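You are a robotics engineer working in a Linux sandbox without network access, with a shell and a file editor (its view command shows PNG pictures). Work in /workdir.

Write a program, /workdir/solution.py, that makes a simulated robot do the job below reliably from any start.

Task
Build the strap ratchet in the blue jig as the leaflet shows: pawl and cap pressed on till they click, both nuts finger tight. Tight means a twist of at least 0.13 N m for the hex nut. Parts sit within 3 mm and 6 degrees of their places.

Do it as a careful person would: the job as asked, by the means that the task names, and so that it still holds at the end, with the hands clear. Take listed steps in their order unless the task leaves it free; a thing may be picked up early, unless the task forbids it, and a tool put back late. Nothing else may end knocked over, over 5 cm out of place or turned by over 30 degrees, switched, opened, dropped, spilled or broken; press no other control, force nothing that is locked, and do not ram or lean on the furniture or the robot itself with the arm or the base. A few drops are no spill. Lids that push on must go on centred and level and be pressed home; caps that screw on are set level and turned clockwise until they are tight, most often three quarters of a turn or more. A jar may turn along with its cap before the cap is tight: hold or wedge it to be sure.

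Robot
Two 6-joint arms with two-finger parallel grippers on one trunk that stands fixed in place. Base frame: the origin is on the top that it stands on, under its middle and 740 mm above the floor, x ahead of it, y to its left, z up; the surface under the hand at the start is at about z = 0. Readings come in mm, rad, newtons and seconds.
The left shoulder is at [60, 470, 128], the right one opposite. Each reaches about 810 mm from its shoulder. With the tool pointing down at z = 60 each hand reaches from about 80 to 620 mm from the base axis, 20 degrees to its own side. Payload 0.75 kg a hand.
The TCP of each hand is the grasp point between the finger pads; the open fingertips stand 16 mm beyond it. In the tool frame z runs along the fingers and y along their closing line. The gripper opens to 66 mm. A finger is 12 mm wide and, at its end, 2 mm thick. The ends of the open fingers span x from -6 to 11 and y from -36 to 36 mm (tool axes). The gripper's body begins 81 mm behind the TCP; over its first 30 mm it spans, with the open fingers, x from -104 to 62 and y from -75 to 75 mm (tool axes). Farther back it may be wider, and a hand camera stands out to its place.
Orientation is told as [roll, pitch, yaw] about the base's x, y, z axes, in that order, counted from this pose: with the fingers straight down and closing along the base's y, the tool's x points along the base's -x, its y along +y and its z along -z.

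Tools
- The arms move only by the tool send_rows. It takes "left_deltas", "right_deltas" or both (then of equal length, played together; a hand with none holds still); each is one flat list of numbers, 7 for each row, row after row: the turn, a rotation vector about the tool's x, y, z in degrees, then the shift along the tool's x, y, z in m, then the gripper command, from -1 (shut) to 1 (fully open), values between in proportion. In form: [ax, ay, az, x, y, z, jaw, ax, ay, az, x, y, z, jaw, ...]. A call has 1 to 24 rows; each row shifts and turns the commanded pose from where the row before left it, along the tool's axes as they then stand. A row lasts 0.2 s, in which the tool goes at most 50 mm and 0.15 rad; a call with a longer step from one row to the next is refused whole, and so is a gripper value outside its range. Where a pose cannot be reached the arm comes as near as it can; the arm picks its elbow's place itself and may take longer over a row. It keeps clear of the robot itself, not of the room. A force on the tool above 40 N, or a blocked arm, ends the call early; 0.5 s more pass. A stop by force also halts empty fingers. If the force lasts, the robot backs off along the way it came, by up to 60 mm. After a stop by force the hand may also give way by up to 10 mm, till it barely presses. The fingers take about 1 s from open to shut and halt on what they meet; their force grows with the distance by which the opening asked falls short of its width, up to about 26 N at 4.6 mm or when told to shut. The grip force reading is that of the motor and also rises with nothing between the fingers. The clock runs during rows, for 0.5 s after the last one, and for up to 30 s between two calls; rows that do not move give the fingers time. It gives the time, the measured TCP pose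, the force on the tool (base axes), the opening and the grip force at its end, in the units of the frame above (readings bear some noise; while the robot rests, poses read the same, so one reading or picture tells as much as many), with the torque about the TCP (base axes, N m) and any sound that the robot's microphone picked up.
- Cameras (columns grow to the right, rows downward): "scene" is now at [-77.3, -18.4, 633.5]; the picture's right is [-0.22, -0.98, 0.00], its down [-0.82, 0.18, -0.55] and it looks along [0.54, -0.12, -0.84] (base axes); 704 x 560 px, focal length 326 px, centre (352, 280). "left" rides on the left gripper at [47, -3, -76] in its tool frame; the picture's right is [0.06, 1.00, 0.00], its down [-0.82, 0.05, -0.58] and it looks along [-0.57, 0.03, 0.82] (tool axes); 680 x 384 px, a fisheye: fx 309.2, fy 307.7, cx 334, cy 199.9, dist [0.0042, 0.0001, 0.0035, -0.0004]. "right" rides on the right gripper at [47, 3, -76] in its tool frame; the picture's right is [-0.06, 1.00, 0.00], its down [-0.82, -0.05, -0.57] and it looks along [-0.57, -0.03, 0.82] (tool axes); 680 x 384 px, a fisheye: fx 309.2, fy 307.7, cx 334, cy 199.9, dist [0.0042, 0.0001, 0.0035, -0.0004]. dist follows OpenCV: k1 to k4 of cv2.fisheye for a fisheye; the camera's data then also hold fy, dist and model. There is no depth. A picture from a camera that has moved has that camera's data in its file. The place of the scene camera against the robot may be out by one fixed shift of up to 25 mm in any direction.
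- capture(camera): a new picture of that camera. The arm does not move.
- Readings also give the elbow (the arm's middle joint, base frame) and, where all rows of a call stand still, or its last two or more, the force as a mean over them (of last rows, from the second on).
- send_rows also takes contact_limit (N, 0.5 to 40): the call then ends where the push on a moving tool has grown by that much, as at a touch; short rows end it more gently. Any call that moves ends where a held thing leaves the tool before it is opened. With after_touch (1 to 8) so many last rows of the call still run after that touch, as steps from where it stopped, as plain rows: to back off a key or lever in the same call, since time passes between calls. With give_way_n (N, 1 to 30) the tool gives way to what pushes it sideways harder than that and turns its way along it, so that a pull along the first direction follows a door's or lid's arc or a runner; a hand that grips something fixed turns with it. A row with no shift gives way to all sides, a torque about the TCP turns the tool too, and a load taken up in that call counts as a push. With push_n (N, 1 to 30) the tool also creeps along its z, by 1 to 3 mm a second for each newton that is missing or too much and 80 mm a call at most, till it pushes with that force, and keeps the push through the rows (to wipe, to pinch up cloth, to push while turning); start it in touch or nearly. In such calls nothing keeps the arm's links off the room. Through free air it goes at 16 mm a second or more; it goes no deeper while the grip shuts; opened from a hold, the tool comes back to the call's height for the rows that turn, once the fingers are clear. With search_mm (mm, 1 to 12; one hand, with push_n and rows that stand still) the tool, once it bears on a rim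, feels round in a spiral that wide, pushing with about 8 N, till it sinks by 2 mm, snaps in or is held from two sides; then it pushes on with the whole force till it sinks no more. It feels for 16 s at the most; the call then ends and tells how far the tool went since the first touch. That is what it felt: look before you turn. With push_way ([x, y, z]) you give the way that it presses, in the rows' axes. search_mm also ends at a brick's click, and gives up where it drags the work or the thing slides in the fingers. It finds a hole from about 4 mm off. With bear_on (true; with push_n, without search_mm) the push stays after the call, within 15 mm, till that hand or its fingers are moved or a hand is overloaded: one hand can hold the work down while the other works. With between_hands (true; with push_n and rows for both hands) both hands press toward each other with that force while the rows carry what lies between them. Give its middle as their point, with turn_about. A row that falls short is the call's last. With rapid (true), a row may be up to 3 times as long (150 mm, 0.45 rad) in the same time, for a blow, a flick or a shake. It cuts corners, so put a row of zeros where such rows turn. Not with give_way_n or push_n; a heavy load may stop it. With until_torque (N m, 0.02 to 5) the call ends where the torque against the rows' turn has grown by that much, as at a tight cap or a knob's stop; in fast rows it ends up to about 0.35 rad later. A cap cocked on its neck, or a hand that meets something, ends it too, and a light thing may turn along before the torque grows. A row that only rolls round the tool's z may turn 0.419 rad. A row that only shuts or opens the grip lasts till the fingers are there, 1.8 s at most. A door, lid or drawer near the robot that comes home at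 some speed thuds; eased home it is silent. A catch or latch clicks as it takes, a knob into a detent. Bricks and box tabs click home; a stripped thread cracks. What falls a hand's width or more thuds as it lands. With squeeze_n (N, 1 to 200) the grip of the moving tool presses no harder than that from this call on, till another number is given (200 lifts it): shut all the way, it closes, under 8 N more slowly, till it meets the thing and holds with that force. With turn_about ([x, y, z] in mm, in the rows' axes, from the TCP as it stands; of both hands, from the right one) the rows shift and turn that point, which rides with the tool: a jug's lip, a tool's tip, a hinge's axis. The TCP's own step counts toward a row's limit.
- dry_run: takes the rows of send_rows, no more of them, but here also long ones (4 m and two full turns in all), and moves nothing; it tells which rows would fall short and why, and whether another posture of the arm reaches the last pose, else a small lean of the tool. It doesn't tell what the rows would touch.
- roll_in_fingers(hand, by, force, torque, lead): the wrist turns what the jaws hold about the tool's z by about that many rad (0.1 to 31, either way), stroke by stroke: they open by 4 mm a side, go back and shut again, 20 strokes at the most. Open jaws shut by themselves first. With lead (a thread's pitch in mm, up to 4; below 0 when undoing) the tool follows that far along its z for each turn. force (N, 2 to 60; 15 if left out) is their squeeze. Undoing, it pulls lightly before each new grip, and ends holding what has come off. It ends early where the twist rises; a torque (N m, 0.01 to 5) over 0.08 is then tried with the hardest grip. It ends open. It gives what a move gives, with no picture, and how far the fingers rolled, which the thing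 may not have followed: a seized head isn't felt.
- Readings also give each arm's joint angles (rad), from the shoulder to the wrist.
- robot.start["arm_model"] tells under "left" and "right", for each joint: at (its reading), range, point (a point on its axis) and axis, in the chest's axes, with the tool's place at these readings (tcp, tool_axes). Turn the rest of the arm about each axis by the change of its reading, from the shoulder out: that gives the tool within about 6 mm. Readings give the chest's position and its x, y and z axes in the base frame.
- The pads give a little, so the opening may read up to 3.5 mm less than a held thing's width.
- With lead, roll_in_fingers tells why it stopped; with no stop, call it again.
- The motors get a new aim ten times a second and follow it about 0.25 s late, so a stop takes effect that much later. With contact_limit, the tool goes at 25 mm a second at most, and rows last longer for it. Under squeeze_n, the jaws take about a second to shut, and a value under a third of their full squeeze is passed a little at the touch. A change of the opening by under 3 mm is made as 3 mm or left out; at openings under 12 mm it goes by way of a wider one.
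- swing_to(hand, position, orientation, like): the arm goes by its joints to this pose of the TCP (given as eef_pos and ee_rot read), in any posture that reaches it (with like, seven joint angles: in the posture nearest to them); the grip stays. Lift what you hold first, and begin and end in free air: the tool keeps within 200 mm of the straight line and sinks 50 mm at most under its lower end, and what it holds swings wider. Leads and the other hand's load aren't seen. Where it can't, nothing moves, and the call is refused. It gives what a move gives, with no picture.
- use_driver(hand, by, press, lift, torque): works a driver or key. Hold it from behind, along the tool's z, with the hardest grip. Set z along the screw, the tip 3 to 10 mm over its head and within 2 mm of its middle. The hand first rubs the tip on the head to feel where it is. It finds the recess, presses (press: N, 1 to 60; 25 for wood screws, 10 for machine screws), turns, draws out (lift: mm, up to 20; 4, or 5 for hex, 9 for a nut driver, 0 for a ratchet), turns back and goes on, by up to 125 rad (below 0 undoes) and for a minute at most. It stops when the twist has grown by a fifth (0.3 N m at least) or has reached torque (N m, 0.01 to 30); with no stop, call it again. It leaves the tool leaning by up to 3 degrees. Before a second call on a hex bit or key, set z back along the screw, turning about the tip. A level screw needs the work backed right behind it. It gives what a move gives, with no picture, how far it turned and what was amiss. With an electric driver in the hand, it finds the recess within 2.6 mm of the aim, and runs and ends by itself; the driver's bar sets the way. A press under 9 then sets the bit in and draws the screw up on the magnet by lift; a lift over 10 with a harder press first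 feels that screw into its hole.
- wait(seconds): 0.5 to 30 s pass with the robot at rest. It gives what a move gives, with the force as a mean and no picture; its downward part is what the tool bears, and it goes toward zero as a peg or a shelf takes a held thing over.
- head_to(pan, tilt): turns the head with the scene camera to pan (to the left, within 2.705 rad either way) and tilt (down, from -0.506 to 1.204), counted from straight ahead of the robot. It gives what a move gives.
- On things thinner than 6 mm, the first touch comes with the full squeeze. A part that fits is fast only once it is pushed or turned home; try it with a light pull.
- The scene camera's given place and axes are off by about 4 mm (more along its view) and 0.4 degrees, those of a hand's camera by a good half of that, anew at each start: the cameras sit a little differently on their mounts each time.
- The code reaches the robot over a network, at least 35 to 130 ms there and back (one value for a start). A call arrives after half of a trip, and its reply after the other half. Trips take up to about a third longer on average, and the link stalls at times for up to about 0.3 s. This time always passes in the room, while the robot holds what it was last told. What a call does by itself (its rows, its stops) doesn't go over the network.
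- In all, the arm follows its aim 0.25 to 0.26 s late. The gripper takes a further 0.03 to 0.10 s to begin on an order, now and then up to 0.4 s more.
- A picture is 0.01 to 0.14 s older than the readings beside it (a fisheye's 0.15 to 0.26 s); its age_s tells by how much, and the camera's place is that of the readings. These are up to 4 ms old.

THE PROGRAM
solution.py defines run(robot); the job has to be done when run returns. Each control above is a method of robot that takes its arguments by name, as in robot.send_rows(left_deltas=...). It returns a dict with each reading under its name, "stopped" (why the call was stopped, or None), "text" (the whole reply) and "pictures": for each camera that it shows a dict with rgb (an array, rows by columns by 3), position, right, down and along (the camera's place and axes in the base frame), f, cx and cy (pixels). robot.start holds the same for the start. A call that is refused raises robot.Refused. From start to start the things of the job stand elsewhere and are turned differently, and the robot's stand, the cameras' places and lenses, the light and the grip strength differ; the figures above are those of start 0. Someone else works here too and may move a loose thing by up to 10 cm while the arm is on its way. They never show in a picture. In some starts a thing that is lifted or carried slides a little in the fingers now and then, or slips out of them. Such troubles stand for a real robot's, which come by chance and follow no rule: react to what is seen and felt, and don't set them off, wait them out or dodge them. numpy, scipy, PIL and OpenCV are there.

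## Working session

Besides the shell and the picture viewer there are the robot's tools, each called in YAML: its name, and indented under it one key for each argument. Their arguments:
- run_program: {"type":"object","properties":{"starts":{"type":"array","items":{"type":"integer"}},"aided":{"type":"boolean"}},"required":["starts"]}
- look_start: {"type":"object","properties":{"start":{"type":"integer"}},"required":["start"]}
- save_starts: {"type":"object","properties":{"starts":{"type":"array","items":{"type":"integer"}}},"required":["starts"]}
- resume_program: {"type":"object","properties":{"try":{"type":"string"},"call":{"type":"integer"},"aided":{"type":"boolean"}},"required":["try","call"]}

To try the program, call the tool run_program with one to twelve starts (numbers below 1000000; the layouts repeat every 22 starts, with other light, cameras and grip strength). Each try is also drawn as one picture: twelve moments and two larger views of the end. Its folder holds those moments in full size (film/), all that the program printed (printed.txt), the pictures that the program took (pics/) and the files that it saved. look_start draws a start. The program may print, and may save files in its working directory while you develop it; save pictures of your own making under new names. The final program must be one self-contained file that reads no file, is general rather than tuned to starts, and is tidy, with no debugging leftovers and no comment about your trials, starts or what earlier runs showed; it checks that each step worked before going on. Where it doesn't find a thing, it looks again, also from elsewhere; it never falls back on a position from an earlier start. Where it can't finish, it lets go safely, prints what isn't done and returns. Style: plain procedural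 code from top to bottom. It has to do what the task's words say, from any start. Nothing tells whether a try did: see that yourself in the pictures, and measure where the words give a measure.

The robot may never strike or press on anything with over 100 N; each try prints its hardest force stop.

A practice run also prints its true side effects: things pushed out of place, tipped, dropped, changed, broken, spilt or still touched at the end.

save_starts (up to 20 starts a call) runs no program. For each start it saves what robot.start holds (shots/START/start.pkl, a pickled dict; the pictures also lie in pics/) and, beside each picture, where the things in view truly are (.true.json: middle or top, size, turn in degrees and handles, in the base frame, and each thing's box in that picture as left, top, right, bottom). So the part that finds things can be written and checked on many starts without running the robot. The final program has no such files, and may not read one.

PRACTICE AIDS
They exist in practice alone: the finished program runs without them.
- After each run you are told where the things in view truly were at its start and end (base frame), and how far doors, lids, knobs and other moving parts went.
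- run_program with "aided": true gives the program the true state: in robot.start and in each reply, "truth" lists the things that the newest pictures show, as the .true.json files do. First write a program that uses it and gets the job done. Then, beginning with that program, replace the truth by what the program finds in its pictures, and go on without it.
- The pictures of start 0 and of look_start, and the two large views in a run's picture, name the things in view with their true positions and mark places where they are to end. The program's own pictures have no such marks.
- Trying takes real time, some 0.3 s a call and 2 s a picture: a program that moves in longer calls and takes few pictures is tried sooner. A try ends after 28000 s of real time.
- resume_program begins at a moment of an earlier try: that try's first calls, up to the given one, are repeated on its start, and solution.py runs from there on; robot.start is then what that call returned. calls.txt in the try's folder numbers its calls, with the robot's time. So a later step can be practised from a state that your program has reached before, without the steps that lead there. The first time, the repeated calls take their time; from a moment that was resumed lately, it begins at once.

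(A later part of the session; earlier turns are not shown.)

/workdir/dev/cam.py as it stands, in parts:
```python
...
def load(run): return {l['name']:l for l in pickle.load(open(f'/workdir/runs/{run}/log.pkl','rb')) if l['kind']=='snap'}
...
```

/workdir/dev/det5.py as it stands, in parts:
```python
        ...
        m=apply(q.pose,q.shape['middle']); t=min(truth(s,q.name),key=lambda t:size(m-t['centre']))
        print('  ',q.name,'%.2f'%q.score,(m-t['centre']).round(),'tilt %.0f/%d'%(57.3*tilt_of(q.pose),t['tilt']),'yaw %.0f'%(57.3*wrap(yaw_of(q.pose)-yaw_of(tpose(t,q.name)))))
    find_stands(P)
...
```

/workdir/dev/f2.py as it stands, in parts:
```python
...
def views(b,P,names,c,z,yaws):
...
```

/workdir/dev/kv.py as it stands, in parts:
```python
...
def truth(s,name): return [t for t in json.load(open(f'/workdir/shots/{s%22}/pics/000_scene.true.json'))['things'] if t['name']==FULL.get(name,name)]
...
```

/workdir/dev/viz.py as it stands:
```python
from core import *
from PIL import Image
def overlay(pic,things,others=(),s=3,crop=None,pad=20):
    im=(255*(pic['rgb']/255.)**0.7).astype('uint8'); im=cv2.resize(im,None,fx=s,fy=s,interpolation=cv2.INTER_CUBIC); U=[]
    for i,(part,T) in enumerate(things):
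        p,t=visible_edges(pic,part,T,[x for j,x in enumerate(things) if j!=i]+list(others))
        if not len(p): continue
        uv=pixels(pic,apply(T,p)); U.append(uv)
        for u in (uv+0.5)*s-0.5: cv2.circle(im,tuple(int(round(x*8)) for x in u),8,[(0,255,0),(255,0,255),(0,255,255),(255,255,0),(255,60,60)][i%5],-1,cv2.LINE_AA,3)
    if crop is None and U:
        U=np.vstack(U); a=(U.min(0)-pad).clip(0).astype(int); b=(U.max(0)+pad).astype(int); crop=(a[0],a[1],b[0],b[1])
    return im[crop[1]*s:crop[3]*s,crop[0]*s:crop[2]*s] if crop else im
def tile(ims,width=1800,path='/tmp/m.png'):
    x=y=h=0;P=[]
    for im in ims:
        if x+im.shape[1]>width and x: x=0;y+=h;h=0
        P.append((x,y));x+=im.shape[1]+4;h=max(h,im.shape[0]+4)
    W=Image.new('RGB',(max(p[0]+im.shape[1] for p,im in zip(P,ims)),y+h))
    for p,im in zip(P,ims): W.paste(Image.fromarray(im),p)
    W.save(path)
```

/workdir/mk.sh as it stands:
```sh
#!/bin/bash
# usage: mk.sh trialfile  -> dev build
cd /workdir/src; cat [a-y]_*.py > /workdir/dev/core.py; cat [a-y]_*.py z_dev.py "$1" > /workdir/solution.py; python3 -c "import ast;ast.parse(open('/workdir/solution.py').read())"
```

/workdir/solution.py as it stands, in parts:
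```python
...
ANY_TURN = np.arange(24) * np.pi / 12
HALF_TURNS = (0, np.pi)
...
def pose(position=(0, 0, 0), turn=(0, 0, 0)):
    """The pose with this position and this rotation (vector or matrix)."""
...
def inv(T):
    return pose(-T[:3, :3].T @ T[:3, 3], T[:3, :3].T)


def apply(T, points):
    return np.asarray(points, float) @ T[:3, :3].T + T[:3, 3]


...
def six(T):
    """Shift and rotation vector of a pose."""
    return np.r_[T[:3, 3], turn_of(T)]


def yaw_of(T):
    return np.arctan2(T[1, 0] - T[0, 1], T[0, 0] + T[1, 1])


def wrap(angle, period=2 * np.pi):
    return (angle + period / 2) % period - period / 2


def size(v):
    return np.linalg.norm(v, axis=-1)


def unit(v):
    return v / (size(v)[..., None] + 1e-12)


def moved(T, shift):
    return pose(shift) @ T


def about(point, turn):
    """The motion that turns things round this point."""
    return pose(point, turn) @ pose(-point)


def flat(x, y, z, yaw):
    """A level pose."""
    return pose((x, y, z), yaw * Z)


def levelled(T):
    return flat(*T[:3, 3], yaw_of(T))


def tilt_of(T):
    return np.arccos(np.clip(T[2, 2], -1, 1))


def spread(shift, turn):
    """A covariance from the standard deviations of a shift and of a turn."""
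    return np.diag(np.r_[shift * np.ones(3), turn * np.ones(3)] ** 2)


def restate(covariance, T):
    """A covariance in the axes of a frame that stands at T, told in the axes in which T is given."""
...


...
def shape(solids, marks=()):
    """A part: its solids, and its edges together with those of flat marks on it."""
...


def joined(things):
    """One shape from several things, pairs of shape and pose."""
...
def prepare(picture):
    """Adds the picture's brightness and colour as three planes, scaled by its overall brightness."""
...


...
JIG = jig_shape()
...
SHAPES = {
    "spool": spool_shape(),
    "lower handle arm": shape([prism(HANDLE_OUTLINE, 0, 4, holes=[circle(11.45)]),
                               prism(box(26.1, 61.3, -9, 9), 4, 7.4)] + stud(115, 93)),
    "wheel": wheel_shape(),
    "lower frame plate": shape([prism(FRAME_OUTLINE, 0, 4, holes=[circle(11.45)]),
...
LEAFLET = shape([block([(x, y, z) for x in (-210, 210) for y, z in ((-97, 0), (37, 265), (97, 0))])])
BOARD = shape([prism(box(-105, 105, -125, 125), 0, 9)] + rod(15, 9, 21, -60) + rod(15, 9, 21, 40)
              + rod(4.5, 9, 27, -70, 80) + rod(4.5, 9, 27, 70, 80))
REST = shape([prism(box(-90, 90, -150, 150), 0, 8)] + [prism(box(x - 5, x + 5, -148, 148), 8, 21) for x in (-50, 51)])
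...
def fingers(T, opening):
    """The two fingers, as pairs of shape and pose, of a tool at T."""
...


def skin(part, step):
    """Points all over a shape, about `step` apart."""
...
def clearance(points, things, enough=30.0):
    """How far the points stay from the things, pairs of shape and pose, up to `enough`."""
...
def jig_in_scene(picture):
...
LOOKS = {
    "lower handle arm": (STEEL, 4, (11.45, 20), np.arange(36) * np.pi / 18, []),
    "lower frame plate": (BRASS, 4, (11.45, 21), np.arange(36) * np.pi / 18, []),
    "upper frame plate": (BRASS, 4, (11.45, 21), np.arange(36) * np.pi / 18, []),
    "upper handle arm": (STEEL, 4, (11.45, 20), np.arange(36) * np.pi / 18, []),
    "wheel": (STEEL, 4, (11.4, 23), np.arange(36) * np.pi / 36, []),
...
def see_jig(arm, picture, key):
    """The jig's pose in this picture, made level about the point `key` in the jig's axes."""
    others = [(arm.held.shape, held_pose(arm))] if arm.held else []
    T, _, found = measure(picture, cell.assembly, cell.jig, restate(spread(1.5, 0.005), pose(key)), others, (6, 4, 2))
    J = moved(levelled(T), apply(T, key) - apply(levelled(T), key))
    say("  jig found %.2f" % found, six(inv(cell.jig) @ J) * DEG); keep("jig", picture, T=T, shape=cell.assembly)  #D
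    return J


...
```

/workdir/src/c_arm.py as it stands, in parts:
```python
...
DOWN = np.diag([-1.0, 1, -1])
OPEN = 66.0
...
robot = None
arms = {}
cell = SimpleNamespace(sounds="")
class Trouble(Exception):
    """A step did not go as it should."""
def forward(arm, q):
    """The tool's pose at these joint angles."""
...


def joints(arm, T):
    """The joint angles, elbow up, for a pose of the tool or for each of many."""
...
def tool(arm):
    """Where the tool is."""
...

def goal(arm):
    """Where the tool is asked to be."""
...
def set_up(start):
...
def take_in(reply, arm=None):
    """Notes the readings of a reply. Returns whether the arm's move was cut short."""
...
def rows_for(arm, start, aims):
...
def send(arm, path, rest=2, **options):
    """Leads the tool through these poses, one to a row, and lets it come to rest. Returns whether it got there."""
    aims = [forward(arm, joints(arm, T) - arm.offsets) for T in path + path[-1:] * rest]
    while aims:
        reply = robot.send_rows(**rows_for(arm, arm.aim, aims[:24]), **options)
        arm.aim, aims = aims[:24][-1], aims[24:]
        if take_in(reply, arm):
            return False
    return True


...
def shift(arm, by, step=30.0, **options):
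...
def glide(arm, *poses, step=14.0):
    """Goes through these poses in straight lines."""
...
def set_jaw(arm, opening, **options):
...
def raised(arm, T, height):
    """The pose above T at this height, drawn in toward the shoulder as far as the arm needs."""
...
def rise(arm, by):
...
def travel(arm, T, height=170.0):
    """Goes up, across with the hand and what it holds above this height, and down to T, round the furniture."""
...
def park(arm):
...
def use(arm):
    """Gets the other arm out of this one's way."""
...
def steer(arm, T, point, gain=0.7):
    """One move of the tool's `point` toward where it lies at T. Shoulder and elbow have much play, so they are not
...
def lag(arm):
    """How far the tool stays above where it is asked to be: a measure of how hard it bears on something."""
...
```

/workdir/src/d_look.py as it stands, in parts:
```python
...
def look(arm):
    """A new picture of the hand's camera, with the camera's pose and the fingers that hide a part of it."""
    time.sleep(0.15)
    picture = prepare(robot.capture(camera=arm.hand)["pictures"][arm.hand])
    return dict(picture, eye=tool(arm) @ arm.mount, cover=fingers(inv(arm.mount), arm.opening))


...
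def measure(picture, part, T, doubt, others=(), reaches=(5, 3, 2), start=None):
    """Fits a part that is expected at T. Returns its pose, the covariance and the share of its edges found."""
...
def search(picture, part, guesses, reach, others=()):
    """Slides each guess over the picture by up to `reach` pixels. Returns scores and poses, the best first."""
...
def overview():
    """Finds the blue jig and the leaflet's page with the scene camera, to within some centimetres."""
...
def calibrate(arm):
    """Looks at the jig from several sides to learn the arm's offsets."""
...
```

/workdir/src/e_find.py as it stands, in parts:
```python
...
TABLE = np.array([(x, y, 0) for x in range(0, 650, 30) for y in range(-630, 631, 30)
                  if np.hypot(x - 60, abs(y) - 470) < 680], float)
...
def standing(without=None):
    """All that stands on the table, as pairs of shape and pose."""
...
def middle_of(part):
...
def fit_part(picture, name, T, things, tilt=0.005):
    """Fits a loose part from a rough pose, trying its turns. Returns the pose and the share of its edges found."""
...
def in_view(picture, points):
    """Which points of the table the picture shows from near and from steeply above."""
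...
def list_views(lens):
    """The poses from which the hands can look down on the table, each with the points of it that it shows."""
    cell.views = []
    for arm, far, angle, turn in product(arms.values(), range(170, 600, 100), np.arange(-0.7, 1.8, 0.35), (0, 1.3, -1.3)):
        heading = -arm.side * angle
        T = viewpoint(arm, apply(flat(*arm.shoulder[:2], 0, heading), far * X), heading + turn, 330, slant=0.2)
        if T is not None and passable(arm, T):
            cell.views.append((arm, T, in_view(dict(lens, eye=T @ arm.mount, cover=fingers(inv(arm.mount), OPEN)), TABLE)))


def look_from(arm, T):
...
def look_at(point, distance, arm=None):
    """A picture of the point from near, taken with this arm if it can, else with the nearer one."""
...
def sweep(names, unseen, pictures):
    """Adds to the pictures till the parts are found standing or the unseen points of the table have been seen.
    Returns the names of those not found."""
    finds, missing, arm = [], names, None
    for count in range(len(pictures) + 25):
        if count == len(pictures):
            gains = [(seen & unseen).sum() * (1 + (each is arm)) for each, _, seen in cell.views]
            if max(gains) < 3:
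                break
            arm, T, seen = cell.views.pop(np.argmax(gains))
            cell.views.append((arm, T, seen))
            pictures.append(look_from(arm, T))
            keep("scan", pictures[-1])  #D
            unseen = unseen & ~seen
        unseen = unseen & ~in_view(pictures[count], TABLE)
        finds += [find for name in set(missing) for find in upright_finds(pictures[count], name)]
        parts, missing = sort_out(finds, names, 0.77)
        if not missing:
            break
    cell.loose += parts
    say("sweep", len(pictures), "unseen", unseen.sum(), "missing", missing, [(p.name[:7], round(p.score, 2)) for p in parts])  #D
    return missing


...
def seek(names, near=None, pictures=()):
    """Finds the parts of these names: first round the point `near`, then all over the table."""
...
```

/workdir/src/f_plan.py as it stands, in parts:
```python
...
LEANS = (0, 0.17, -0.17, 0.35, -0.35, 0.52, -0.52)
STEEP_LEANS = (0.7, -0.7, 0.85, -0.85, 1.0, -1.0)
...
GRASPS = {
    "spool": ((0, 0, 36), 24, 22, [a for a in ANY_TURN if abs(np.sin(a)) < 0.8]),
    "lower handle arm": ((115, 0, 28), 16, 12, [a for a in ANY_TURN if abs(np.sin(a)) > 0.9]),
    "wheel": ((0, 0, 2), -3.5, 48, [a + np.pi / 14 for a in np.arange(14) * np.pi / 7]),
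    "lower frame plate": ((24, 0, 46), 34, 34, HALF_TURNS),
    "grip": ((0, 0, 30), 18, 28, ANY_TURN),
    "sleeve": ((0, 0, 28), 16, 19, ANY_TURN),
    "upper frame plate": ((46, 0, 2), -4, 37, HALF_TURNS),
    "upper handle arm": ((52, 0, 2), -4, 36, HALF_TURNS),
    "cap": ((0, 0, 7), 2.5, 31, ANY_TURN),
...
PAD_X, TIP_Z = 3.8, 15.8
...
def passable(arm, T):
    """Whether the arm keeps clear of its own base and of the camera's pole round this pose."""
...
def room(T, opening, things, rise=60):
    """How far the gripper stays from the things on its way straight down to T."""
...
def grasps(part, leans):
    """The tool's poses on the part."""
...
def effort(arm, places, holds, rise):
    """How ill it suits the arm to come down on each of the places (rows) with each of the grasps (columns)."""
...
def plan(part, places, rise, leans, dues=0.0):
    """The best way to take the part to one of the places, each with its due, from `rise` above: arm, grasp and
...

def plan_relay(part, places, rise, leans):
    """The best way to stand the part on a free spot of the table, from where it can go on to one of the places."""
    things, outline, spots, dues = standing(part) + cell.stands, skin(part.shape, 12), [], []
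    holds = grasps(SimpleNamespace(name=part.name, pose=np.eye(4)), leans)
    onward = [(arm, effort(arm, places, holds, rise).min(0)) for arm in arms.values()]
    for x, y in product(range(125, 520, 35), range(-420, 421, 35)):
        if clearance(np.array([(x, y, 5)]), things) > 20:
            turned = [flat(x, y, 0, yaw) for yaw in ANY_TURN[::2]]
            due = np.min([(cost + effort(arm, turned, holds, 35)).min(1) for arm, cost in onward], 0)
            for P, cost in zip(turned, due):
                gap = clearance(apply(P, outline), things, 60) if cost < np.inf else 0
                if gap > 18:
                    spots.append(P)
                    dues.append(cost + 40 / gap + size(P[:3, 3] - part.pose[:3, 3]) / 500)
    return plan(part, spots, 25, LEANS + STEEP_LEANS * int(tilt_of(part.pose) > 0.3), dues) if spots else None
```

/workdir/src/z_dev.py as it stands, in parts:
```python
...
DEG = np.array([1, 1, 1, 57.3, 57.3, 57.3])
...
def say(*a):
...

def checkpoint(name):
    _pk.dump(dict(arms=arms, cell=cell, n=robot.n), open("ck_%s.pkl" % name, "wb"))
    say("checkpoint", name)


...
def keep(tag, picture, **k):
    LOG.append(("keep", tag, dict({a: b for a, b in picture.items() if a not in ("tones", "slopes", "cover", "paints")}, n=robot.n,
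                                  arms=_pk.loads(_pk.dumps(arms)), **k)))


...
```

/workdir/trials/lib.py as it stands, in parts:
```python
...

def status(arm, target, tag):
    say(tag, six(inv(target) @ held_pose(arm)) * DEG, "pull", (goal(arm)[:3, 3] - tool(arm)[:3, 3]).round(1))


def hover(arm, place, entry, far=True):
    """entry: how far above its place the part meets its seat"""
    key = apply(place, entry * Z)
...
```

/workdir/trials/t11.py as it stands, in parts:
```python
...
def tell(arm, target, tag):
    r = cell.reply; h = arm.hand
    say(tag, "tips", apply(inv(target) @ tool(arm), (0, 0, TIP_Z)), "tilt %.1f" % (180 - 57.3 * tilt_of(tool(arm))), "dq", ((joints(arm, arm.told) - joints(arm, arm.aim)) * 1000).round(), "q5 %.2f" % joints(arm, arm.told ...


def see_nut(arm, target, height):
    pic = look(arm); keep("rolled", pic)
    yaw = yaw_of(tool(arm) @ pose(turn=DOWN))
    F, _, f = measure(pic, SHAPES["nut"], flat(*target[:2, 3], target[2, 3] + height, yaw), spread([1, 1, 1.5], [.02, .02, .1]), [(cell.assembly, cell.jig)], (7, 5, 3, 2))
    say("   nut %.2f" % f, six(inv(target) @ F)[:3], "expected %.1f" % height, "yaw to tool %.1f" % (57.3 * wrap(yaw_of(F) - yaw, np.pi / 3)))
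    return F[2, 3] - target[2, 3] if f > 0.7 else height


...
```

View /tmp/m.png

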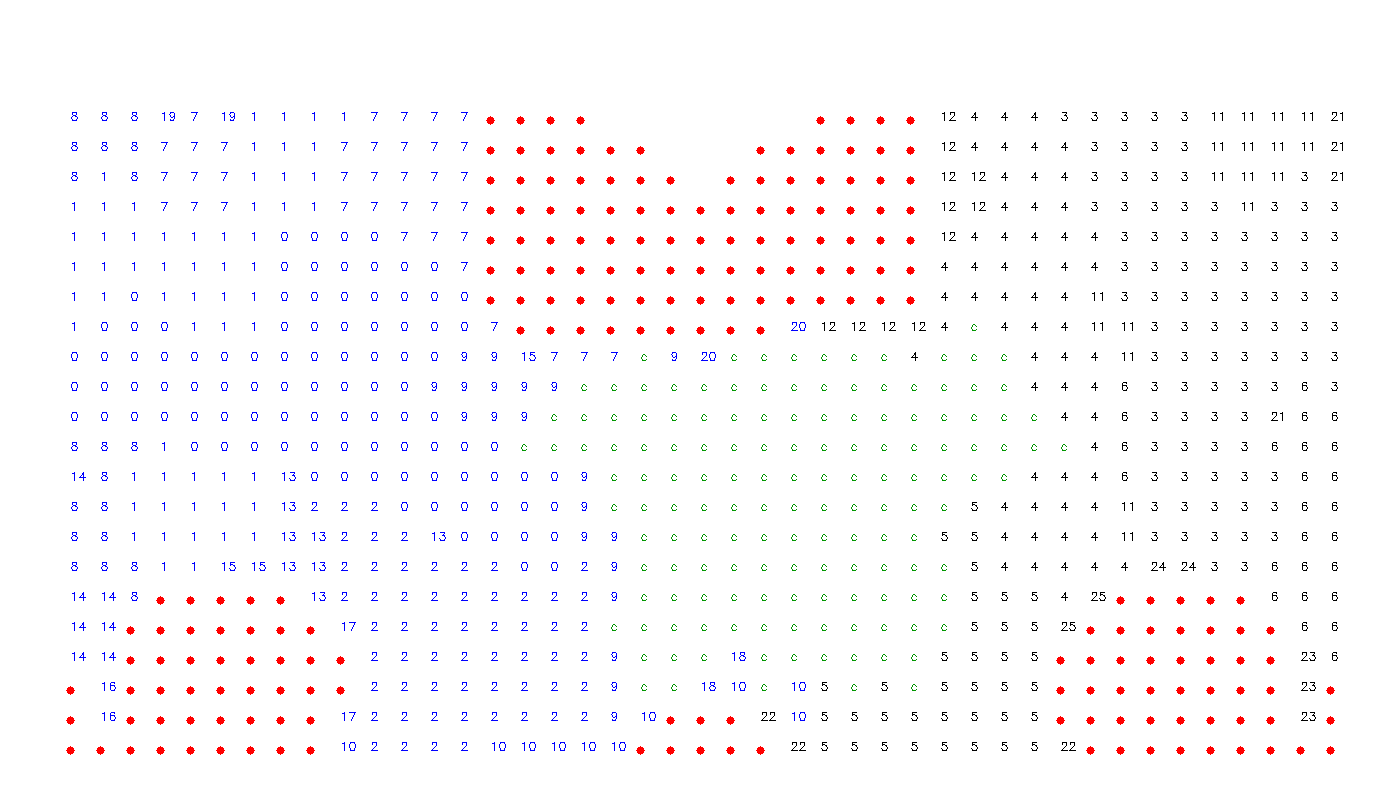

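```bash
cd /workdir && python3 - <<'E'
p='src/e_find.py'; s=open(p).read()
s=s.replace('''            cell.views.append((arm, T, in_view(dict(lens, eye=T @ arm.mount, cover=fingers(inv(arm.mount), OPEN)), TABLE)))''','''            seen = in_view(dict(lens, eye=T @ arm.mount, cover=fingers(inv(arm.mount), OPEN)), TABLE)
            cell.views.append(SimpleNamespace(hand=arm.hand, pose=T, seen=seen, worth=1.0))''')
s=s.replace('''    finds, missing, arm = [], names, None
''','''    finds, missing, hand = [], names, None
''')
s=s.replace('''            gains = [(seen & unseen).sum() * (1 + (each is arm)) for each, _, seen in cell.views]
            if max(gains) < 3:
                break
            arm, T, seen = cell.views.pop(np.argmax(gains))
            cell.views.append((arm, T, seen))
            pictures.append(look_from(arm, T))
            keep("scan", pictures[-1])  #D
            unseen = unseen & ~seen
''','''            view = max(cell.views, key=lambda view: (view.seen & unseen).sum() * view.worth * (1 + (view.hand == hand)))
            if (view.seen & unseen).sum() < 3:
                break
            hand, view.worth, unseen = view.hand, view.worth / 3, unseen & ~view.seen
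            pictures.append(look_from(arms[hand], view.pose))
            keep("scan", pictures[-1])  #D
''')
s=s.replace("    finds, missing, hand = [], names, None","    finds, parts, missing, hand = [], [], names, None")
open(p,'w').write(s)

p='src/f_plan.py'; s=open(p).read()
s=s[:s.index('def plan_relay')]+'''def free_spots(part):
    """The poses in which the part can stand clear of everything on the table, each with a due for being near
    something or far away."""
    things, outline, spots, dues = standing(part) + cell.stands, skin(part.shape, 12), [], []
    for x, y in product(range(125, 520, 35), range(-420, 421, 35)):
        for yaw in ANY_TURN[::2] if clearance(np.array([(x, y, 5)]), things) > 20 else ():
            gap = clearance(apply(flat(x, y, 0, yaw), outline), things, 60)
            if gap > 18:
                spots.append(flat(x, y, 0, yaw))
                dues.append(40 / gap + size((x, y, 0) - part.pose[:3, 3]) / 500)
    return np.array(spots), np.array(dues)


def plan_relay(part, places, rise, leans):
    """The best way to stand the part on a free spot of the table, from where it can go on to one of the places."""
    (spots, dues), holds = free_spots(part), grasps(SimpleNamespace(name=part.name, pose=np.eye(4)), leans)
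    dues += np.min([(effort(arm, places, holds, rise).min(0) + effort(arm, spots, holds, 35)).min(1)
                    for arm in arms.values()], 0)
    some = np.argsort(dues)[:600]
    return plan(part, spots[some], 25, LEANS + STEEP_LEANS * int(tilt_of(part.pose) > 0.3), dues[some])
'''
open(p,'w').write(s)

p='src/c_arm.py'; s=open(p).read()
s=s.replace('''        if take_in(reply, arm):
            return False
    return True''','''        short = take_in(reply, arm)
        if arm.held and (arm.opening < GRASPS[arm.held.name][2] - 6 or "left the tool" in (reply["stopped"] or "")):
            name, arm.held, cell.spot = arm.held.name, None, tool(arm)[:3, 3]
            raise Trouble(f"the {name} slipped out of the fingers")
        if short:
            return False
    return True''')
open(p,'w').write(s)
E
cat > src/g_hand.py <<'E'


# ---------------------------------------------------------------- taking and setting down

def held_pose(arm):
    return tool(arm) @ arm.grasp


def see_part(picture, part):
    """Measures a loose part anew, from near. Returns whether it is there."""
    things, eye, middle, T = standing(part), picture["eye"][:3, 3], part.shape["middle"], part.pose
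    for reach in (40, 10):
        for _, U in search(picture, part.shape, [T @ pose(turn=a * Z) for a in (0, -0.07, 0.07)], reach, things)[:1]:
            ray = apply(U, middle) - eye
            turned = pose(turn=T[:3, :3]) @ pose(turn=yaw_of(inv(T) @ U) * Z)
            T = moved(turned, eye + ray * (middle_of(part) - eye)[2] / ray[2] - apply(turned, middle))
    (held, sure), (free, found) = (fit_part(picture, part.name, T, things, tilt) for tilt in (0.005, 0.15))
    say("seen", part.name, "found %.2f free %.2f tilt %.0f" % (sure, found, 57.3 * tilt_of(free)), six(inv(part.pose) @ held) * DEG); keep("seen " + part.name, picture, T=held, name=part.name)  #D
    if tilt_of(part.pose) < 0.01 and (found < sure + 0.1 or tilt_of(free) < 0.1):
        free, found = levelled(held), sure
    if found > 0.5:
        part.pose = free
    return found > 0.5


def see_around(picture, part):
    """Measures anew what stands next to the part."""
    for other in cell.loose:
        if other is not part and clearance(apply(part.pose, [GRASPS[part.name][0]]), [(other.shape, other.pose)], 60) < 60:
            T, found = fit_part(picture, other.name, other.pose, standing(other))
            if found > 0.7 and tilt_of(other.pose) < 0.01:
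                other.pose = levelled(T)
    for k, (stand, T) in enumerate(cell.stands):
        T, _, found = measure(picture, stand, T, spread([3, 3, 2], [0.002, 0.002, 0.01]), standing(), (8, 5, 2))
        if found > 0.6:
            cell.stands[k] = stand, levelled(T)


def see_held(arm, picture):
    """Measures how the part sits in the fingers."""
    T, pads, others = held_pose(arm), inv(arm.grasp) @ pose((PAD_X, 0, 10)), [(cell.assembly, cell.jig)]
    doubt = restate(spread([1.5, 0.7, 1.5], [0.02, 0.05, 0.04]), pads)
    best = measure(picture, arm.held.shape, T, doubt, others, (8, 5, 3, 2))
    if best[2] < 0.75:
        wide = restate(spread([3, 1, 3], [0.08, 0.15, 0.1]), pads)
        guesses = [T @ pads @ pose((0, 0, z), (a, b, 0)) @ inv(pads)
                   for z in (0, -4, 4) for a in (0, -0.08, 0.08) for b in (0, -0.08, 0.08, -0.16, 0.16)]
        fits = [measure(picture, arm.held.shape, T, wide, others, (8, 5, 3, 2), guess) for guess in guesses]
        best = max(fits + [best], key=lambda fit: fit[2] + 0.05 * (fit is best))
    say("  held found %.2f" % best[2], six(inv(T @ pads) @ best[0] @ pads) * DEG, "w", arm.opening); keep("hand " + arm.held.name, picture, T=best[0], name=arm.held.name)  #D
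    arm.grasp = inv(tool(arm)) @ best[0]
    if best[2] < 0.4:
        raise Trouble(f"the {arm.held.name} does not sit in the fingers as it should")


def come_down(arm, T, point):
    """Brings the tool's `point` down to where it lies at T, or till it bears on something."""
    glide(arm, raised(arm, T, tool(arm)[2, 3] - 12), moved(T, 8 * Z))
    free = max(lag(arm), 2)
    for _ in range(7):
        off = apply(tool(arm), point) - apply(T, point)
        say("   down", off, "lag %.1f" % lag(arm))  #D
        if off[2] < 1.2 and (size(off[:2]) < 1.2 or off[2] < -0.5) or lag(arm) > max(free + 6, 11):
            break
        steer(arm, moved(T, np.clip(off[2] - 4, 0, 5) * Z), point)
    return apply(tool(arm), point)[2] - apply(T, point)[2]


def take(arm, part, G):
    """Picks the part up with the grasp G. Returns False where a near look calls for another plan."""
    (point, _, width, _), before = GRASPS[part.name], part.pose
    top = apply(before, part.shape["corners"])[:, 2].max()
    picture = look_from(arm, raised(arm, before @ G, max((before @ G)[2, 3] + 55, top + 35)))
    cell.spot = middle_of(part)
    if not see_part(picture, part):
        cell.loose.remove(part)
        return False
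    see_around(picture, part)
    T, change, arm.jaw = part.pose @ G, six(inv(before @ G) @ part.pose @ G), min(width + 12, OPEN)
    if size(change[:3]) > 15 or size(change[3:]) > 0.15 or room(T, arm.jaw, standing(part) + cell.stands) < 0.5:
        return False
    short = come_down(arm, T, np.array([PAD_X, 0, 10]))
    if short < 4:
        set_jaw(arm, 0)
    say("closed", arm.opening, "short %.1f" % short)  #D
    if not -4.5 < arm.opening - width < 2.5:
        raise Trouble(f"the fingers missed the {part.name}")
    arm.grasp, arm.held = inv(tool(arm)) @ part.pose, part
    arm.grasp = moved(arm.grasp, -apply(arm.grasp, point)[1] * Y)
    cell.loose.remove(part)
    rise(arm, 35)
    see_held(arm, look(arm))
    return True


def above(arm, target):
    """How far the held part is above its target."""
    return held_pose(arm)[2, 3] - target[2, 3]


def lead(arm, target, up, gain=0.7):
    """One move of the held part toward the place `up` above its target."""
    steer(arm, moved(target, up * Z) @ inv(arm.grasp), arm.grasp[:3, 3], gain)
    status(arm, target, "   lead %.0f" % up)  #D


def sink(arm, target, to, step=3.0):
    """Lowers the held part till it is `to` above its target or bears on something. Returns whether it got there."""
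    free = max(lag(arm), 2)
    while above(arm, target) > to:
        before = above(arm, target)
        depth = min(step, before - to + 2)
        if not shift(arm, -depth * Z, 8):
            return False
        status(arm, target, "   sink")  #D
        if before - above(arm, target) > max(0.6 * depth, depth - 4):
            free = max(lag(arm), 2)
        elif lag(arm) - free > (2 if above(arm, target) < 1.5 else 4.5):
            return False
    return True


def let_go(arm):
    """Opens the fingers and lifts them clear of the part."""
    part, arm.held = arm.held, None
    part.pose = levelled(held_pose(arm))
    cell.spot = middle_of(part)
    shift(arm, max(lag(arm) - 4, 0) * Z, rest=0)
    set_jaw(arm, arm.opening + 10)
    rise(arm, max(apply(part.pose, part.shape["corners"])[:, 2].max() + 30 - tool(arm)[2, 3], 45))
    return part


def set_down(arm, spot):
    """Stands the held part on the table."""
    travel(arm, moved(spot, 16 * Z) @ inv(arm.grasp))
    see_held(arm, look(arm))
    lead(arm, spot, 9)
    sink(arm, spot, -8)
    cell.loose.append(let_go(arm))


def fetch(name, places, rise):
    """Takes a part of this name with a grasp that suits one of the places, if need be by way of the table.
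    Returns the arm and the place."""
    leans = (0,) if name == "nut" else LEANS
    for _ in range(8):
        find_missing()
        parts = [part for part in cell.loose if part.name == name]
        parts.sort(key=lambda part: size(middle_of(part) - places[0][:3, 3]))
        ways = ((part, planner, planner(part, places, rise, leans)) for planner in (plan, plan_relay)
                for turns in range(1 + (name in ("grip", "sleeve", "nut"))) for part in map(upended, parts, [turns] * 2))
        part, planner, way = next((found for found in ways if found[2]), (None, None, None))
        if not way:
            raise Trouble(f"no hand can get at the {name}")
        arm, G, place = way
        say("=====", name, planner.__name__, arm.hand, "from", middle_of(part).round(), "tilt %.0f" % (57.3 * tilt_of(part.pose)), "lean %.0f" % (180 - 57.3 * tilt_of(G)), "turn %.0f" % (57.3 * yaw_of(G @ pose(turn=DOWN))), "to", place[:3, 3].round(), joints(arm, place @ G))  #D
        if take(arm, part, G):
            if planner is plan:
                return arm, place
            set_down(arm, place)
    raise Trouble(f"the {name} cannot be taken")


def upended(part, turn_over):
    """The part; where it lies and both its ends are alike, with the other end counted as its top if that is asked."""
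    if turn_over and tilt_of(part.pose) > 1.2:
        part.pose = part.pose @ about(part.shape["middle"], np.pi * X)
    return part


def back_off(arm):
    """Gets the hand up and free. What it holds goes back on the table."""
    if not arm.held:
        set_jaw(arm, max(arm.opening + 10, 30))
    rise(arm, max(235 - tool(arm)[2, 3], 1))
    if arm.held:
        arm.held.pose, G = held_pose(arm), inv(arm.grasp)
        spots, dues = free_spots(arm.held)
        dues += effort(arm, spots, G[None], 25)[:, 0]
        set_down(arm, next((spots[k] for k in np.argsort(dues) if passable(arm, spots[k] @ G)
                            and room(spots[k] @ G, arm.opening + 10, standing() + cell.stands) > 3), spots[dues.argmin()]))
E
cat > src/h_steps.py <<'E'


# ---------------------------------------------------------------- the assembly

# The leaflet's steps: the part, the earlier step whose part it goes on (None: the jig), its place on that, the turns
# that are as good, and how far above its place it first meets its seat.
STEPS = (
    ("spool", None, flat(0, 0, 14, 0), HALF_TURNS, 9.5),
    ("lower handle arm", 0, flat(0, 0, 24, 0), (0,), 88),
    ("wheel", 0, flat(0, 0, 28, 0), HALF_TURNS, 84),
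    ("lower frame plate", 0, flat(0, 0, 32, np.pi), (0,), 80),
    ("grip", 1, flat(115, 0, 28, 0), ANY_TURN, 89),
    ("sleeve", 3, flat(-100, 0, 36, 0), ANY_TURN, 72),
    ("upper frame plate", 3, flat(0, 0, 90, np.pi), (0,), 22),
    ("wheel", 0, flat(0, 0, 94, 0), HALF_TURNS, 18),
    ("upper handle arm", 1, flat(0, 0, 98, 0), (0,), 19),
    ("cap", 0, flat(0, 0, 103.5, 0), ANY_TURN, 8.5),
    ("pawl", 6, flat(-55, 4, 94, 0), (0,), 10),
    ("nut", 1, flat(115, 0, 102, 0), ANY_TURN, 15),
    ("nut", 3, flat(-100, 0, 94, 0), ANY_TURN, 14),
)
# How far above its place a part may rest before it is pressed or screwed home.
PROUD = {"cap": 2.5, "pawl": 2.5, "nut": 12.5}
THREAD_PITCH = 1.75


def find_missing():
    """Looks for the parts that are still needed and whose places are not known."""
    names = [step[0] for step in STEPS[len(cell.built):]]
    for part in cell.loose:
        names.remove(part.name)
    if names:
        seek(names, cell.spot)


def seat(place, mate):
    """The place, shifted as the part that it is on has been seen to sit. A plate also turns with the one under it."""
    if mate is None:
        return place
    name, _, planned, _, _ = STEPS[mate]
    off = cell.built[mate][1] @ inv(planned)
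    if name == "spool":
        return moved(place, off[:3, 3] * [1, 1, 0])
    return levelled(off) @ place


def see_jig(picture, key, others=()):
    """The jig's pose in this picture, made level about the point `key` in the jig's axes."""
    T, _, found = measure(picture, cell.assembly, cell.jig, restate(spread(1.5, 0.005), pose(key)), others, (6, 4, 2))
    J = moved(levelled(T), apply(T, key) - apply(levelled(T), key))
    say("  jig found %.2f" % found, six(inv(cell.jig) @ J) * DEG); keep("jig", picture, T=T, shape=cell.assembly)  #D
    if found < 0.45:
        raise Trouble("the jig is not where it was")
    return J


def see_seat(arm, place, mate, entry):
    """Measures the held part and its seat in a new picture. Returns where the part belongs."""
    picture = look(arm)
    see_held(arm, picture)
    held = [(arm.held.shape, held_pose(arm))]
    jig = see_jig(picture, apply(place, entry * Z), held)
    if mate is not None:
        part, T = cell.built[mate]
        others = held + [(JIG, jig)] + [(other, jig @ U) for other, U in cell.built if U is not T]
        doubt = spread([0.6, 0.6, 0.3], [0.002, 0.002, 0.008])
        fit, covariance, found = measure(picture, part, jig @ T, doubt, others, (4, 2))
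        say("  mate found %.2f" % found, six(inv(jig @ T) @ fit) * DEG)  #D
        if found > 0.5:
            cell.built[mate] = part, flat(*(inv(jig) @ fit)[:2, 3], T[2, 3], yaw_of(inv(jig) @ fit))
    return jig @ seat(place, mate)


def line_up(arm, place, mate, entry, aside):
    """Brings the held part from above to just over its seat, off by `aside`. Returns where the part belongs."""
    for ups in ((12, 8), (5, 2.5)):
        target = see_seat(arm, place, mate, entry)
        for up in ups:
            lead(arm, moved(target, aside), entry + up)
    for _ in range(2):
        if size((held_pose(arm) - target)[:2, 3] - aside[:2]) > 0.9 and above(arm, target) > entry:
            lead(arm, moved(target, aside), above(arm, target) - 0.4)
    return target


def tip_in(arm, place, entry, aside):
    """Sets the spool's flange into its close socket: aslant, near side first, and then upright."""
    inward = unit((arm.shoulder - cell.jig[:3, 3]) * [1, 1, 0])
    tilt = 0.13 * np.cross(Z, inward)
    aslant = moved(place @ pose(turn=tilt @ (cell.jig @ place)[:3, :3]), -1.5 * inward @ cell.jig[:3, :3])
    start = line_up(arm, aslant, None, entry + 0.5, aside)
    target = start @ inv(aslant) @ place
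    for _ in range(3):
        if above(arm, start) > entry + 1.3 and lag(arm) < 8:
            lead(arm, moved(start, aside), entry + 0.8)
    shift(arm, 2.5 * Z, rest=0)
    for _ in range(2):
        if (held_pose(arm) - target)[:3, 3] @ inward < -0.6:
            lead(arm, moved(start, 2.2 * inward + aside), above(arm, start), 1.0)
    if sink(arm, target, 4.5):
        ends = [joints(arm, T) + (0, 0, -0.012, 0, 0.005, 0)
                for T in (goal(arm), about(held_pose(arm)[:3, 3], -tilt) @ goal(arm))]
        send(arm, [forward(arm, q) for q in np.linspace(*ends, 6)])
    return target


def put(arm, place, mate, entry):
    """Lowers the held part onto its seat. Where it catches, it is measured, lifted and tried again a little aside.
    Returns where the part belongs."""
    name = arm.held.name
    proud = PROUD.get(name, 0)
    travel(arm, moved(cell.jig @ seat(place, mate), (entry + 15) * Z) @ inv(arm.grasp))
    height = entry
    for attempt in range(9):
        aside = 0.7 * (attempt > 1) * np.array([np.cos(2.4 * attempt), np.sin(2.4 * attempt), 0])
        if height < entry - 5 and name != "spool":
            for up in (5, 3):
                lead(arm, moved(target, aside), height + up)
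        elif name == "spool":
            target = tip_in(arm, place, entry, aside)
        else:
            target = line_up(arm, place, mate, entry, aside)
        if sink(arm, target, max(entry - 5, 1)) and sink(arm, target, 12, 25):
            sink(arm, target, 0.3)
        target = see_seat(arm, place, mate, max(above(arm, target), 0))
        height = above(arm, target)
        status(arm, target, "put %d" % attempt)  #D
        if height < proud + (3 if name == "spool" else 1.2) - 1.2 * (proud > 0):
            return target
        if height >= entry - 5 or name == "spool":
            rise(arm, entry + 15 - height)
    raise Trouble(f"the {name} does not go onto its seat")


def see_built(picture, name, place, entry):
    """The pose in the jig's axes in which the picture shows the part on its seat, home or not; or None."""
    part = SHAPES[name]
    jig = see_jig(picture, place[:3, 3], [(part, cell.jig @ place)])
    heights = [0] + list(np.arange(3, entry + 2, 3.0))
    guesses = [jig @ place @ pose(z * Z, a * Z) for z in heights for a in (0, 0.12, -0.12, 0.35, -0.35)]
    guesses = [jig @ place] + [T for _, T in search(picture, part, guesses, 0, [(cell.assembly, jig)])[:3]]
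    doubt = spread([0.7, 0.7, 2], [0.004, 0.004, 0.08])
    fits = [measure(picture, part, T, doubt, [(cell.assembly, jig)], (6, 4, 2)) for T in guesses]
    T, _, found = max(fits, key=lambda fit: fit[2] + 0.05 * (fit is fits[0]))
    say("built", name, np.array([fit[2] for fit in fits]), six(inv(jig @ place) @ T) * DEG); keep("built " + name, picture, T=T, name=name)  #D
    return levelled(inv(jig) @ T) if found > 0.5 else None


def press_home(arm, top):
    """Presses on this point with the shut fingertips, harder and harder, till it clicks."""
    point = np.array([PAD_X, 0, TIP_Z])
    set_jaw(arm, 0)
    come_down(arm, moved(tool(arm), top - apply(tool(arm), point)), point)
    for force in (12, 19, 26, 30):
        if "snap" not in cell.sounds:
            down = [float(value) for value in -goal(arm)[2, :3]]
            take_in(robot.send_rows(**rows_for(arm, arm.aim, [arm.aim] * 7), push_n=force, push_way=down))
            arm.aim = arm.told
            say("  push", force, apply(tool(arm), point) - top, arm.force, cell.sounds)  #D
    rise(arm, 45)


def roll(arm, by, down=0.0, step=0.3, axis=0.0, **options):
    """Turns the tool clockwise, as seen from above, and lowers it meanwhile. Returns whether it got there."""
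    start, shares = goal(arm), np.linspace(0, 1, int(abs(by) / step) + 2)[1:]
    return send(arm, [moved(start, -down * k * Z) @ about(axis * X, by * k * Z) for k in shares], **options)


def see_nut(arm, nut):
    """The pose of the nut on its stud, turned as nearly like the tool as its six sides allow."""
    picture, yaw = look(arm), yaw_of(tool(arm) @ pose(turn=DOWN))
    doubt = spread([1, 1, 1.5], [0.02, 0.02, 0.15])
    fits = [measure(picture, SHAPES["nut"], flat(*nut[:3, 3] + z * Z, yaw + a), doubt, [(cell.assembly, cell.jig)],
                    (7, 5, 3, 2)) for z in (0, 2) for a in (0, 0.35, -0.35)]
    T, _, found = max(fits, key=lambda fit: fit[2])
    say("   nut %.2f" % found, T[:3, 3] - nut[:3, 3], "to tool", apply(inv(tool(arm)) @ T, 6 * Z), "yaw %.0f" % (57.3 * wrap(yaw_of(T) - yaw, np.pi / 3))); keep("nut", picture, T=T, name="nut")  #D
    if found < 0.5:
        raise Trouble("the nut is not on its stud")
    return flat(*T[:3, 3], yaw + wrap(yaw_of(T) - yaw, np.pi / 3))


def grip_nut(arm, nut, pad):
    """Shuts the open fingers on the nut's flats, with the nut's axis `pad` beside the tool's."""
    roll(arm, yaw_of(tool(arm) @ pose(turn=DOWN)) - yaw_of(nut), rest=1)
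    point = np.array([pad, 0, TIP_Z])
    for _ in range(3):
        off = nut[:3, 3] + 4.5 * Z - apply(tool(arm), point)
        if size(off[:2]) > 1.2 or abs(off[2]) > 2.5:
            steer(arm, moved(tool(arm), off * [1, 1, abs(off[2]) > 2.5]), point)
            say("   steer", off)  #D
    set_jaw(arm, 0, rest=0)


def twist(arm):
    return cell.reply[arm.hand + "_wrist_torque"][2]


def screw_on(arm, target):
    """Runs the held nut down its stud, stroke by stroke, and tightens it."""
    nut, arm.held = held_pose(arm), None
    shift(arm, (lag(arm) - 3) * Z)
    for _ in range(20):
        by, before = 2.6 - joints(arm, arm.aim)[5], joints(arm, arm.told)[5]
        end = max(nut[2, 3] - by * THREAD_PITCH / (2 * np.pi), target[2, 3])
        free = roll(arm, by, np.clip(apply(tool(arm), TIP_Z * Z)[2] - end - 4.5, 0, 2), until_torque=0.15)
        nut = moved(nut, -(joints(arm, arm.told)[5] - before) * THREAD_PITCH / (2 * np.pi) * Z)
        say("  stroke", free, "q5 %.2f" % joints(arm, arm.told)[5], "w", arm.opening, "tq", twist(arm), "height %.1f" % (nut - target)[2, 3], "tips %.1f" % (apply(tool(arm), TIP_Z * Z) - nut[:3, 3])[2])  #D
        set_jaw(arm, 30, rest=0)
        roll(arm, -np.pi / 3 * np.floor((joints(arm, arm.aim)[5] + (2.7 if free else 0.5)) / (np.pi / 3)), step=0.41)
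        nut = see_nut(arm, nut)
        if free or nut[2, 3] > target[2, 3] + 2:
            grip_nut(arm, nut, 0)
        elif tighten(arm, nut):
            rise(arm, 45)
            return
        else:
            grip_nut(arm, see_nut(arm, nut), 0)
    raise Trouble("the nut does not get tight")


def tighten(arm, nut):
    """Turns the seated nut in small steps till the twist has grown well over what is asked, and opens the fingers.
    Returns whether it did grow so."""
    roll(arm, 0.1)
    friction, twists = twist(arm), [0]
    grip_nut(arm, nut, PAD_X)
    while len(twists) < 22 and min(twists[-2:]) < 0.26:
        roll(arm, 0.025 if twists[-1] > 0.08 else 0.06, axis=PAD_X)
        twists.append(twist(arm) - friction)
    say("  tighten friction", friction, np.array(twists), "w", arm.opening)  #D
    set_jaw(arm, 30)
    return min(twists[-2:]) >= 0.26


def add_part(name, mate, place, turns, entry):
    """One try at a step of the leaflet."""
    arm, chosen = fetch(name, [cell.jig @ seat(place, mate) @ pose(turn=a * Z) for a in turns], entry + 22)
    place = place @ inv(cell.jig @ seat(place, mate)) @ chosen
    cell.sounds = ""
    checkpoint("held%d" % len(cell.built))  #D
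    target = put(arm, place, mate, entry)
    if name == "nut":
        screw_on(arm, target)
    else:
        part = let_go(arm)
        if name in PROUD:
            press_home(arm, apply(part.pose, 13 * Z))
            if "snap" not in cell.sounds:
                raise Trouble(f"the {name} does not click")
    set_jaw(arm, OPEN)
    return see_built(look(arm), name, seat(place, mate), entry)


def do_step(name, mate, place, turns, entry):
    """Tries a step till the part is seen to sit in its place."""
    for _ in range(4):
        try:
            T = add_part(name, mate, place, turns, entry)
        except Trouble as trouble:
            say("TROUBLE", trouble)  #D
            T, reason = None, trouble
            for arm in arms.values():
                back_off(arm)
        if T is None and sum(part.name == name for part in cell.loose) < sum(step[0] == name for step in STEPS[len(cell.built):]):
            picture = look_at(apply(cell.jig @ place, SHAPES[name]["middle"]), 170)
            T = see_built(picture, name, seat(place, mate), entry)
        if T is not None:
            off = inv(seat(place, mate)) @ T
            turn = wrap(yaw_of(off), 2 * np.pi / len(turns)) * (len(turns) < 3)
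            if off[2, 3] < 1.8 and abs(turn) < 0.075:
                cell.built.append((SHAPES[name], flat(*T[:2, 3], place[2, 3], yaw_of(T))))
                cell.assembly = joined([(JIG, np.eye(4))] + cell.built)
                return
            say("MISPLACED", name, six(off) * DEG)  #D
            cell.loose.append(SimpleNamespace(name=name, shape=SHAPES[name], pose=cell.jig @ T))
    raise Trouble(f"the {name} does not get into its place")


def survey():
    """Learns the arms' offsets and finds everything on the table."""
    for arm in arms.values():
        park(arm)
    overview()
    pictures = []
    for arm in arms.values():
        use(arm)
        pictures += calibrate(arm)
    cell.furniture[-1] = LEAFLET, moved(cell.furniture[-1][1], (cell.jig - cell.jig_guess)[:3, 3] * [1, 1, 0])
    for picture in pictures:
        arm = arms[picture["hand"]]
        picture.update(eye=forward(arm, picture["joints"] + arm.offsets) @ arm.mount, cover=fingers(inv(arm.mount), OPEN))
    list_views(pictures[0])
    seek([step[0] for step in STEPS], pictures=pictures)
E
python3 - <<'E'
p='/workdir/src/d_look.py'; s=open(p).read()
s=s.replace("    return dict(picture, eye=tool(arm) @ arm.mount, cover=fingers(inv(arm.mount), arm.opening))","    return dict(picture, hand=arm.hand, joints=joints(arm, arm.told), eye=tool(arm) @ arm.mount,\n                cover=fingers(inv(arm.mount), arm.opening))")
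open(p,'w').write(s)
p='/workdir/src/z_dev.py'; s=open(p).read()
s=s.replace('("tones", "slopes", "cover", "paints")','("tones", "slopes", "cover", "above")')
s=s.replace('''def checkpoint(name):
    _pk.dump(dict(arms=arms, cell=cell, n=robot.n), open("ck_%s.pkl" % name, "wb"))''','''def status(arm, target, tag):
    say(tag, six(inv(target) @ held_pose(arm)) * DEG, "pull", (goal(arm)[:3, 3] - tool(arm)[:3, 3]).round(1))


def checkpoint(name):
    _pk.dump(dict(arms=arms, cell=cell, n=robot.n), open("ck_%s.pkl" % name, "wb"))''')
open(p,'w').write(s)
E
cat > trials/t14.py <<'E'


def trial():
    set_up(robot.start)
    survey()
    for p in cell.loose: say(p.name, middle_of(p).round(), "tilt %.0f" % (57.3 * tilt_of(p.pose)))
    checkpoint("survey")
    for step in STEPS:
        do_step(*step); checkpoint("built%d" % len(cell.built))
    for arm in arms.values(): park(arm)
    say("ALL DONE")
E
./mk.sh /workdir/trials/t14.py; cd dev; python3 -c "import core"; python3 -m pyflakes ../solution.py 2>&1 | head
```

```text
python3.13: No module named pyflakes
```

```bash
cd /workdir && cat > dev/names.py <<'E'
import sys,dis,builtins,types
src=open(sys.argv[1]).read(); g={'__name__':'x'}; exec(compile(src,'s','exec'),g)
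used=set()
def walk(c):
    for i in dis.get_instructions(c):
        if i.opname in('LOAD_GLOBAL','LOAD_NAME'):
            used.add(i.argval)
            if i.argval not in g and not hasattr(builtins,i.argval): print('undefined',i.argval,'in',c.co_name)
    for k in c.co_consts:
        if isinstance(k,types.CodeType): walk(k)
walk(compile(src,'s','exec'))
print('unused',[n for n in g if n not in used and not n.startswith('__')])
E
python3 dev/names.py solution.py
cat > dev/plan1.py <<'E'
from kv import *
import time as tm, core, pickle
core.say=print; core.passable=lambda a,T: joints(a,T)[2]<2.35
def tpose(t,name):
    return flat(*t["centre"], np.radians(t["yaw"]) + np.pi * ("frame" in name) + np.pi / 6 * (name == "nut")) @ pose(-SHAPES[name]['middle'])
for s in range(int(sys.argv[1]),22,2):
    st=pickle.load(open(f'/workdir/shots/{s}/start.pkl','rb')); set_up(st)
    P=survey('036_start0') if 0 else None
    T=json.load(open(f'/workdir/shots/{s}/pics/000_scene.true.json'))['things']
    lf=truth(s,'leaflet')
    if lf: cell.furniture.append((LEAFLET,flat(*lf[0]['centre'][:2],0,np.radians(lf[0]['yaw']))))
    cell.jig=jig_in_scene(prepare(st['pictures']['scene']))
    if cell.jig is None: print(s,'nojig'); continue
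    cell.stands=[(S,flat(*truth(s,n)[0]['centre'][:2],0,np.radians(truth(s,n)[0]['yaw']))) for S,n in((BOARD,'board'),(REST,'rest'))]
    cell.loose=[SimpleNamespace(name=n,shape=SHAPES[n],pose=tpose(t,n),tilt=t['tilt']) for n in LOOKS for t in truth(s,n)]
    for p in cell.loose:
        if p.pose[2,3]<5 or p.tilt>5: p.pose[2,3]=0
    out=[];t0=tm.time()
    for name,mate,place,turns,entry in STEPS:
        places=[cell.jig@place@pose(turn=a*Z) for a in turns]; leans=(0,) if name=='nut' else LEANS
        parts=[p for p in cell.loose if p.name==name]; r='none'
        for pl in (plan,plan_relay):
            w=next(((p,w) for p in parts for w in [pl(p,places,entry+22,leans)] if w),None)
            if w:
                p,(arm,G,P)=w; r=arm.hand[0]+'%d'%round(180-57.3*tilt_of(G))
                if pl is plan_relay:
                    p.pose=P; w=plan(p,places,entry+22,leans); r+='>'+(w[0].hand[0]+'%d'%round(180-57.3*tilt_of(w[1])) if w else 'FAIL')
                cell.loose.remove(p); break
        else: r='FAIL' if parts else '?'
        out.append(name[:2]+name[6:7]+':'+r); cell.built.append((SHAPES[name],place)); cell.assembly=joined([(JIG,np.eye(4))]+cell.built)
    print(s,cell.jig[:2,3].round(),' '.join(out),'%.0fs'%(tm.time()-t0),flush=True)
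E
cd dev; (OMP_NUM_THREADS=1 python3 plan1.py 0 > /tmp/o1 2>&1 & OMP_NUM_THREADS=1 python3 plan1.py 1 > /tmp/o2 2>&1; wait); cat /tmp/o1 /tmp/o2
```

```text
unused ['_os', 'restore', 'run']
0 [242. -86.] sp:r0 loh:l0>r0 wh:r0 lof:l20 gr:r10 sl:r10 upf:l10 wh:r0 uph:r30 ca:r0 pa:r0 nu:r0 nu:r0 3s
2 [359.  50.] sp:r30 loh:l30 wh:r20 lof:l0 gr:r20 sl:l0 upf:l0 wh:r30 uph:l0 ca:r30 pa:r30 nu:r0 nu:r0>l0 3s
4 [365. -12.] sp:r20 loh:l0>r0 wh:r10 lof:l20 gr:r0 sl:r30 upf:l10 wh:r20 uph:FAIL ca:r20 pa:r30 nu:r0 nu:l0 5s
6 [354.  -5.] sp:l20 loh:l0>r0 wh:r10 lof:l20 gr:r10 sl:l0 upf:l10 wh:r20 uph:FAIL ca:r20 pa:l10 nu:r0 nu:r0>l0 6s
8 [ 365. -111.] sp:r0 loh:l0>r0 wh:r0 lof:l30 gr:r0 sl:r20 upf:l30 wh:r0 uph:FAIL ca:r0 pa:r10 nu:r0 nu:r0 5s
10 [312. -34.] sp:r0 loh:l0>r0 wh:r0 lof:l20 gr:r0 sl:r30 upf:l10 wh:r0 uph:FAIL ca:r10 pa:r20 nu:r0 nu:r0>l0 6s
12 [330.  39.] sp:l10 loh:l30 wh:r20 lof:l0 gr:r0 sl:l30 upf:l0 wh:r20 uph:l10 ca:l20 pa:r30 nu:r0 nu:r10>l0 3s
14 [319. 106.] sp:l0 loh:l20 wh:l30 lof:l0 gr:r20 sl:l0 upf:l0 wh:r30 uph:l0 ca:r30 pa:l0 nu:l0 nu:r0>l0 3s
16 [282. -39.] sp:r10 loh:l0>r0 wh:r0 lof:l20 gr:r0 sl:r30 upf:l10 wh:r0 uph:r30 ca:r0 pa:r10 nu:r0 nu:r0>l0 7s
18 [351. -85.] sp:r0 loh:l0>r0 wh:r0 lof:l30 gr:r0 sl:r20 upf:l20 wh:r0 uph:FAIL ca:r0 pa:r10 nu:r0 nu:r0>l0 9s
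20 [352.  19.] sp:r20 loh:l0>r0 wh:r20 lof:l10 gr:r20 sl:l10 upf:l0 wh:r20 uph:l10 ca:l20 pa:r20>l0 nu:r0 nu:r20>l0 7s
1 [285.  91.] sp:l0 loh:l20 wh:r20 lof:l0 gr:r10 sl:l30 upf:l0 wh:r30 uph:l20 ca:r30 pa:l10 nu:r0 nu:l0 1s
Traceback (most recent call last):
  File "/workdir/dev/plan1.py", line 28, in <module>
    cell.loose.remove(p); break
    ~~~~~~~~~~~~~~~~~^^^
ValueError: The truth value of an array with more than one element is ambiguous. Use a.any() or a.all()
```

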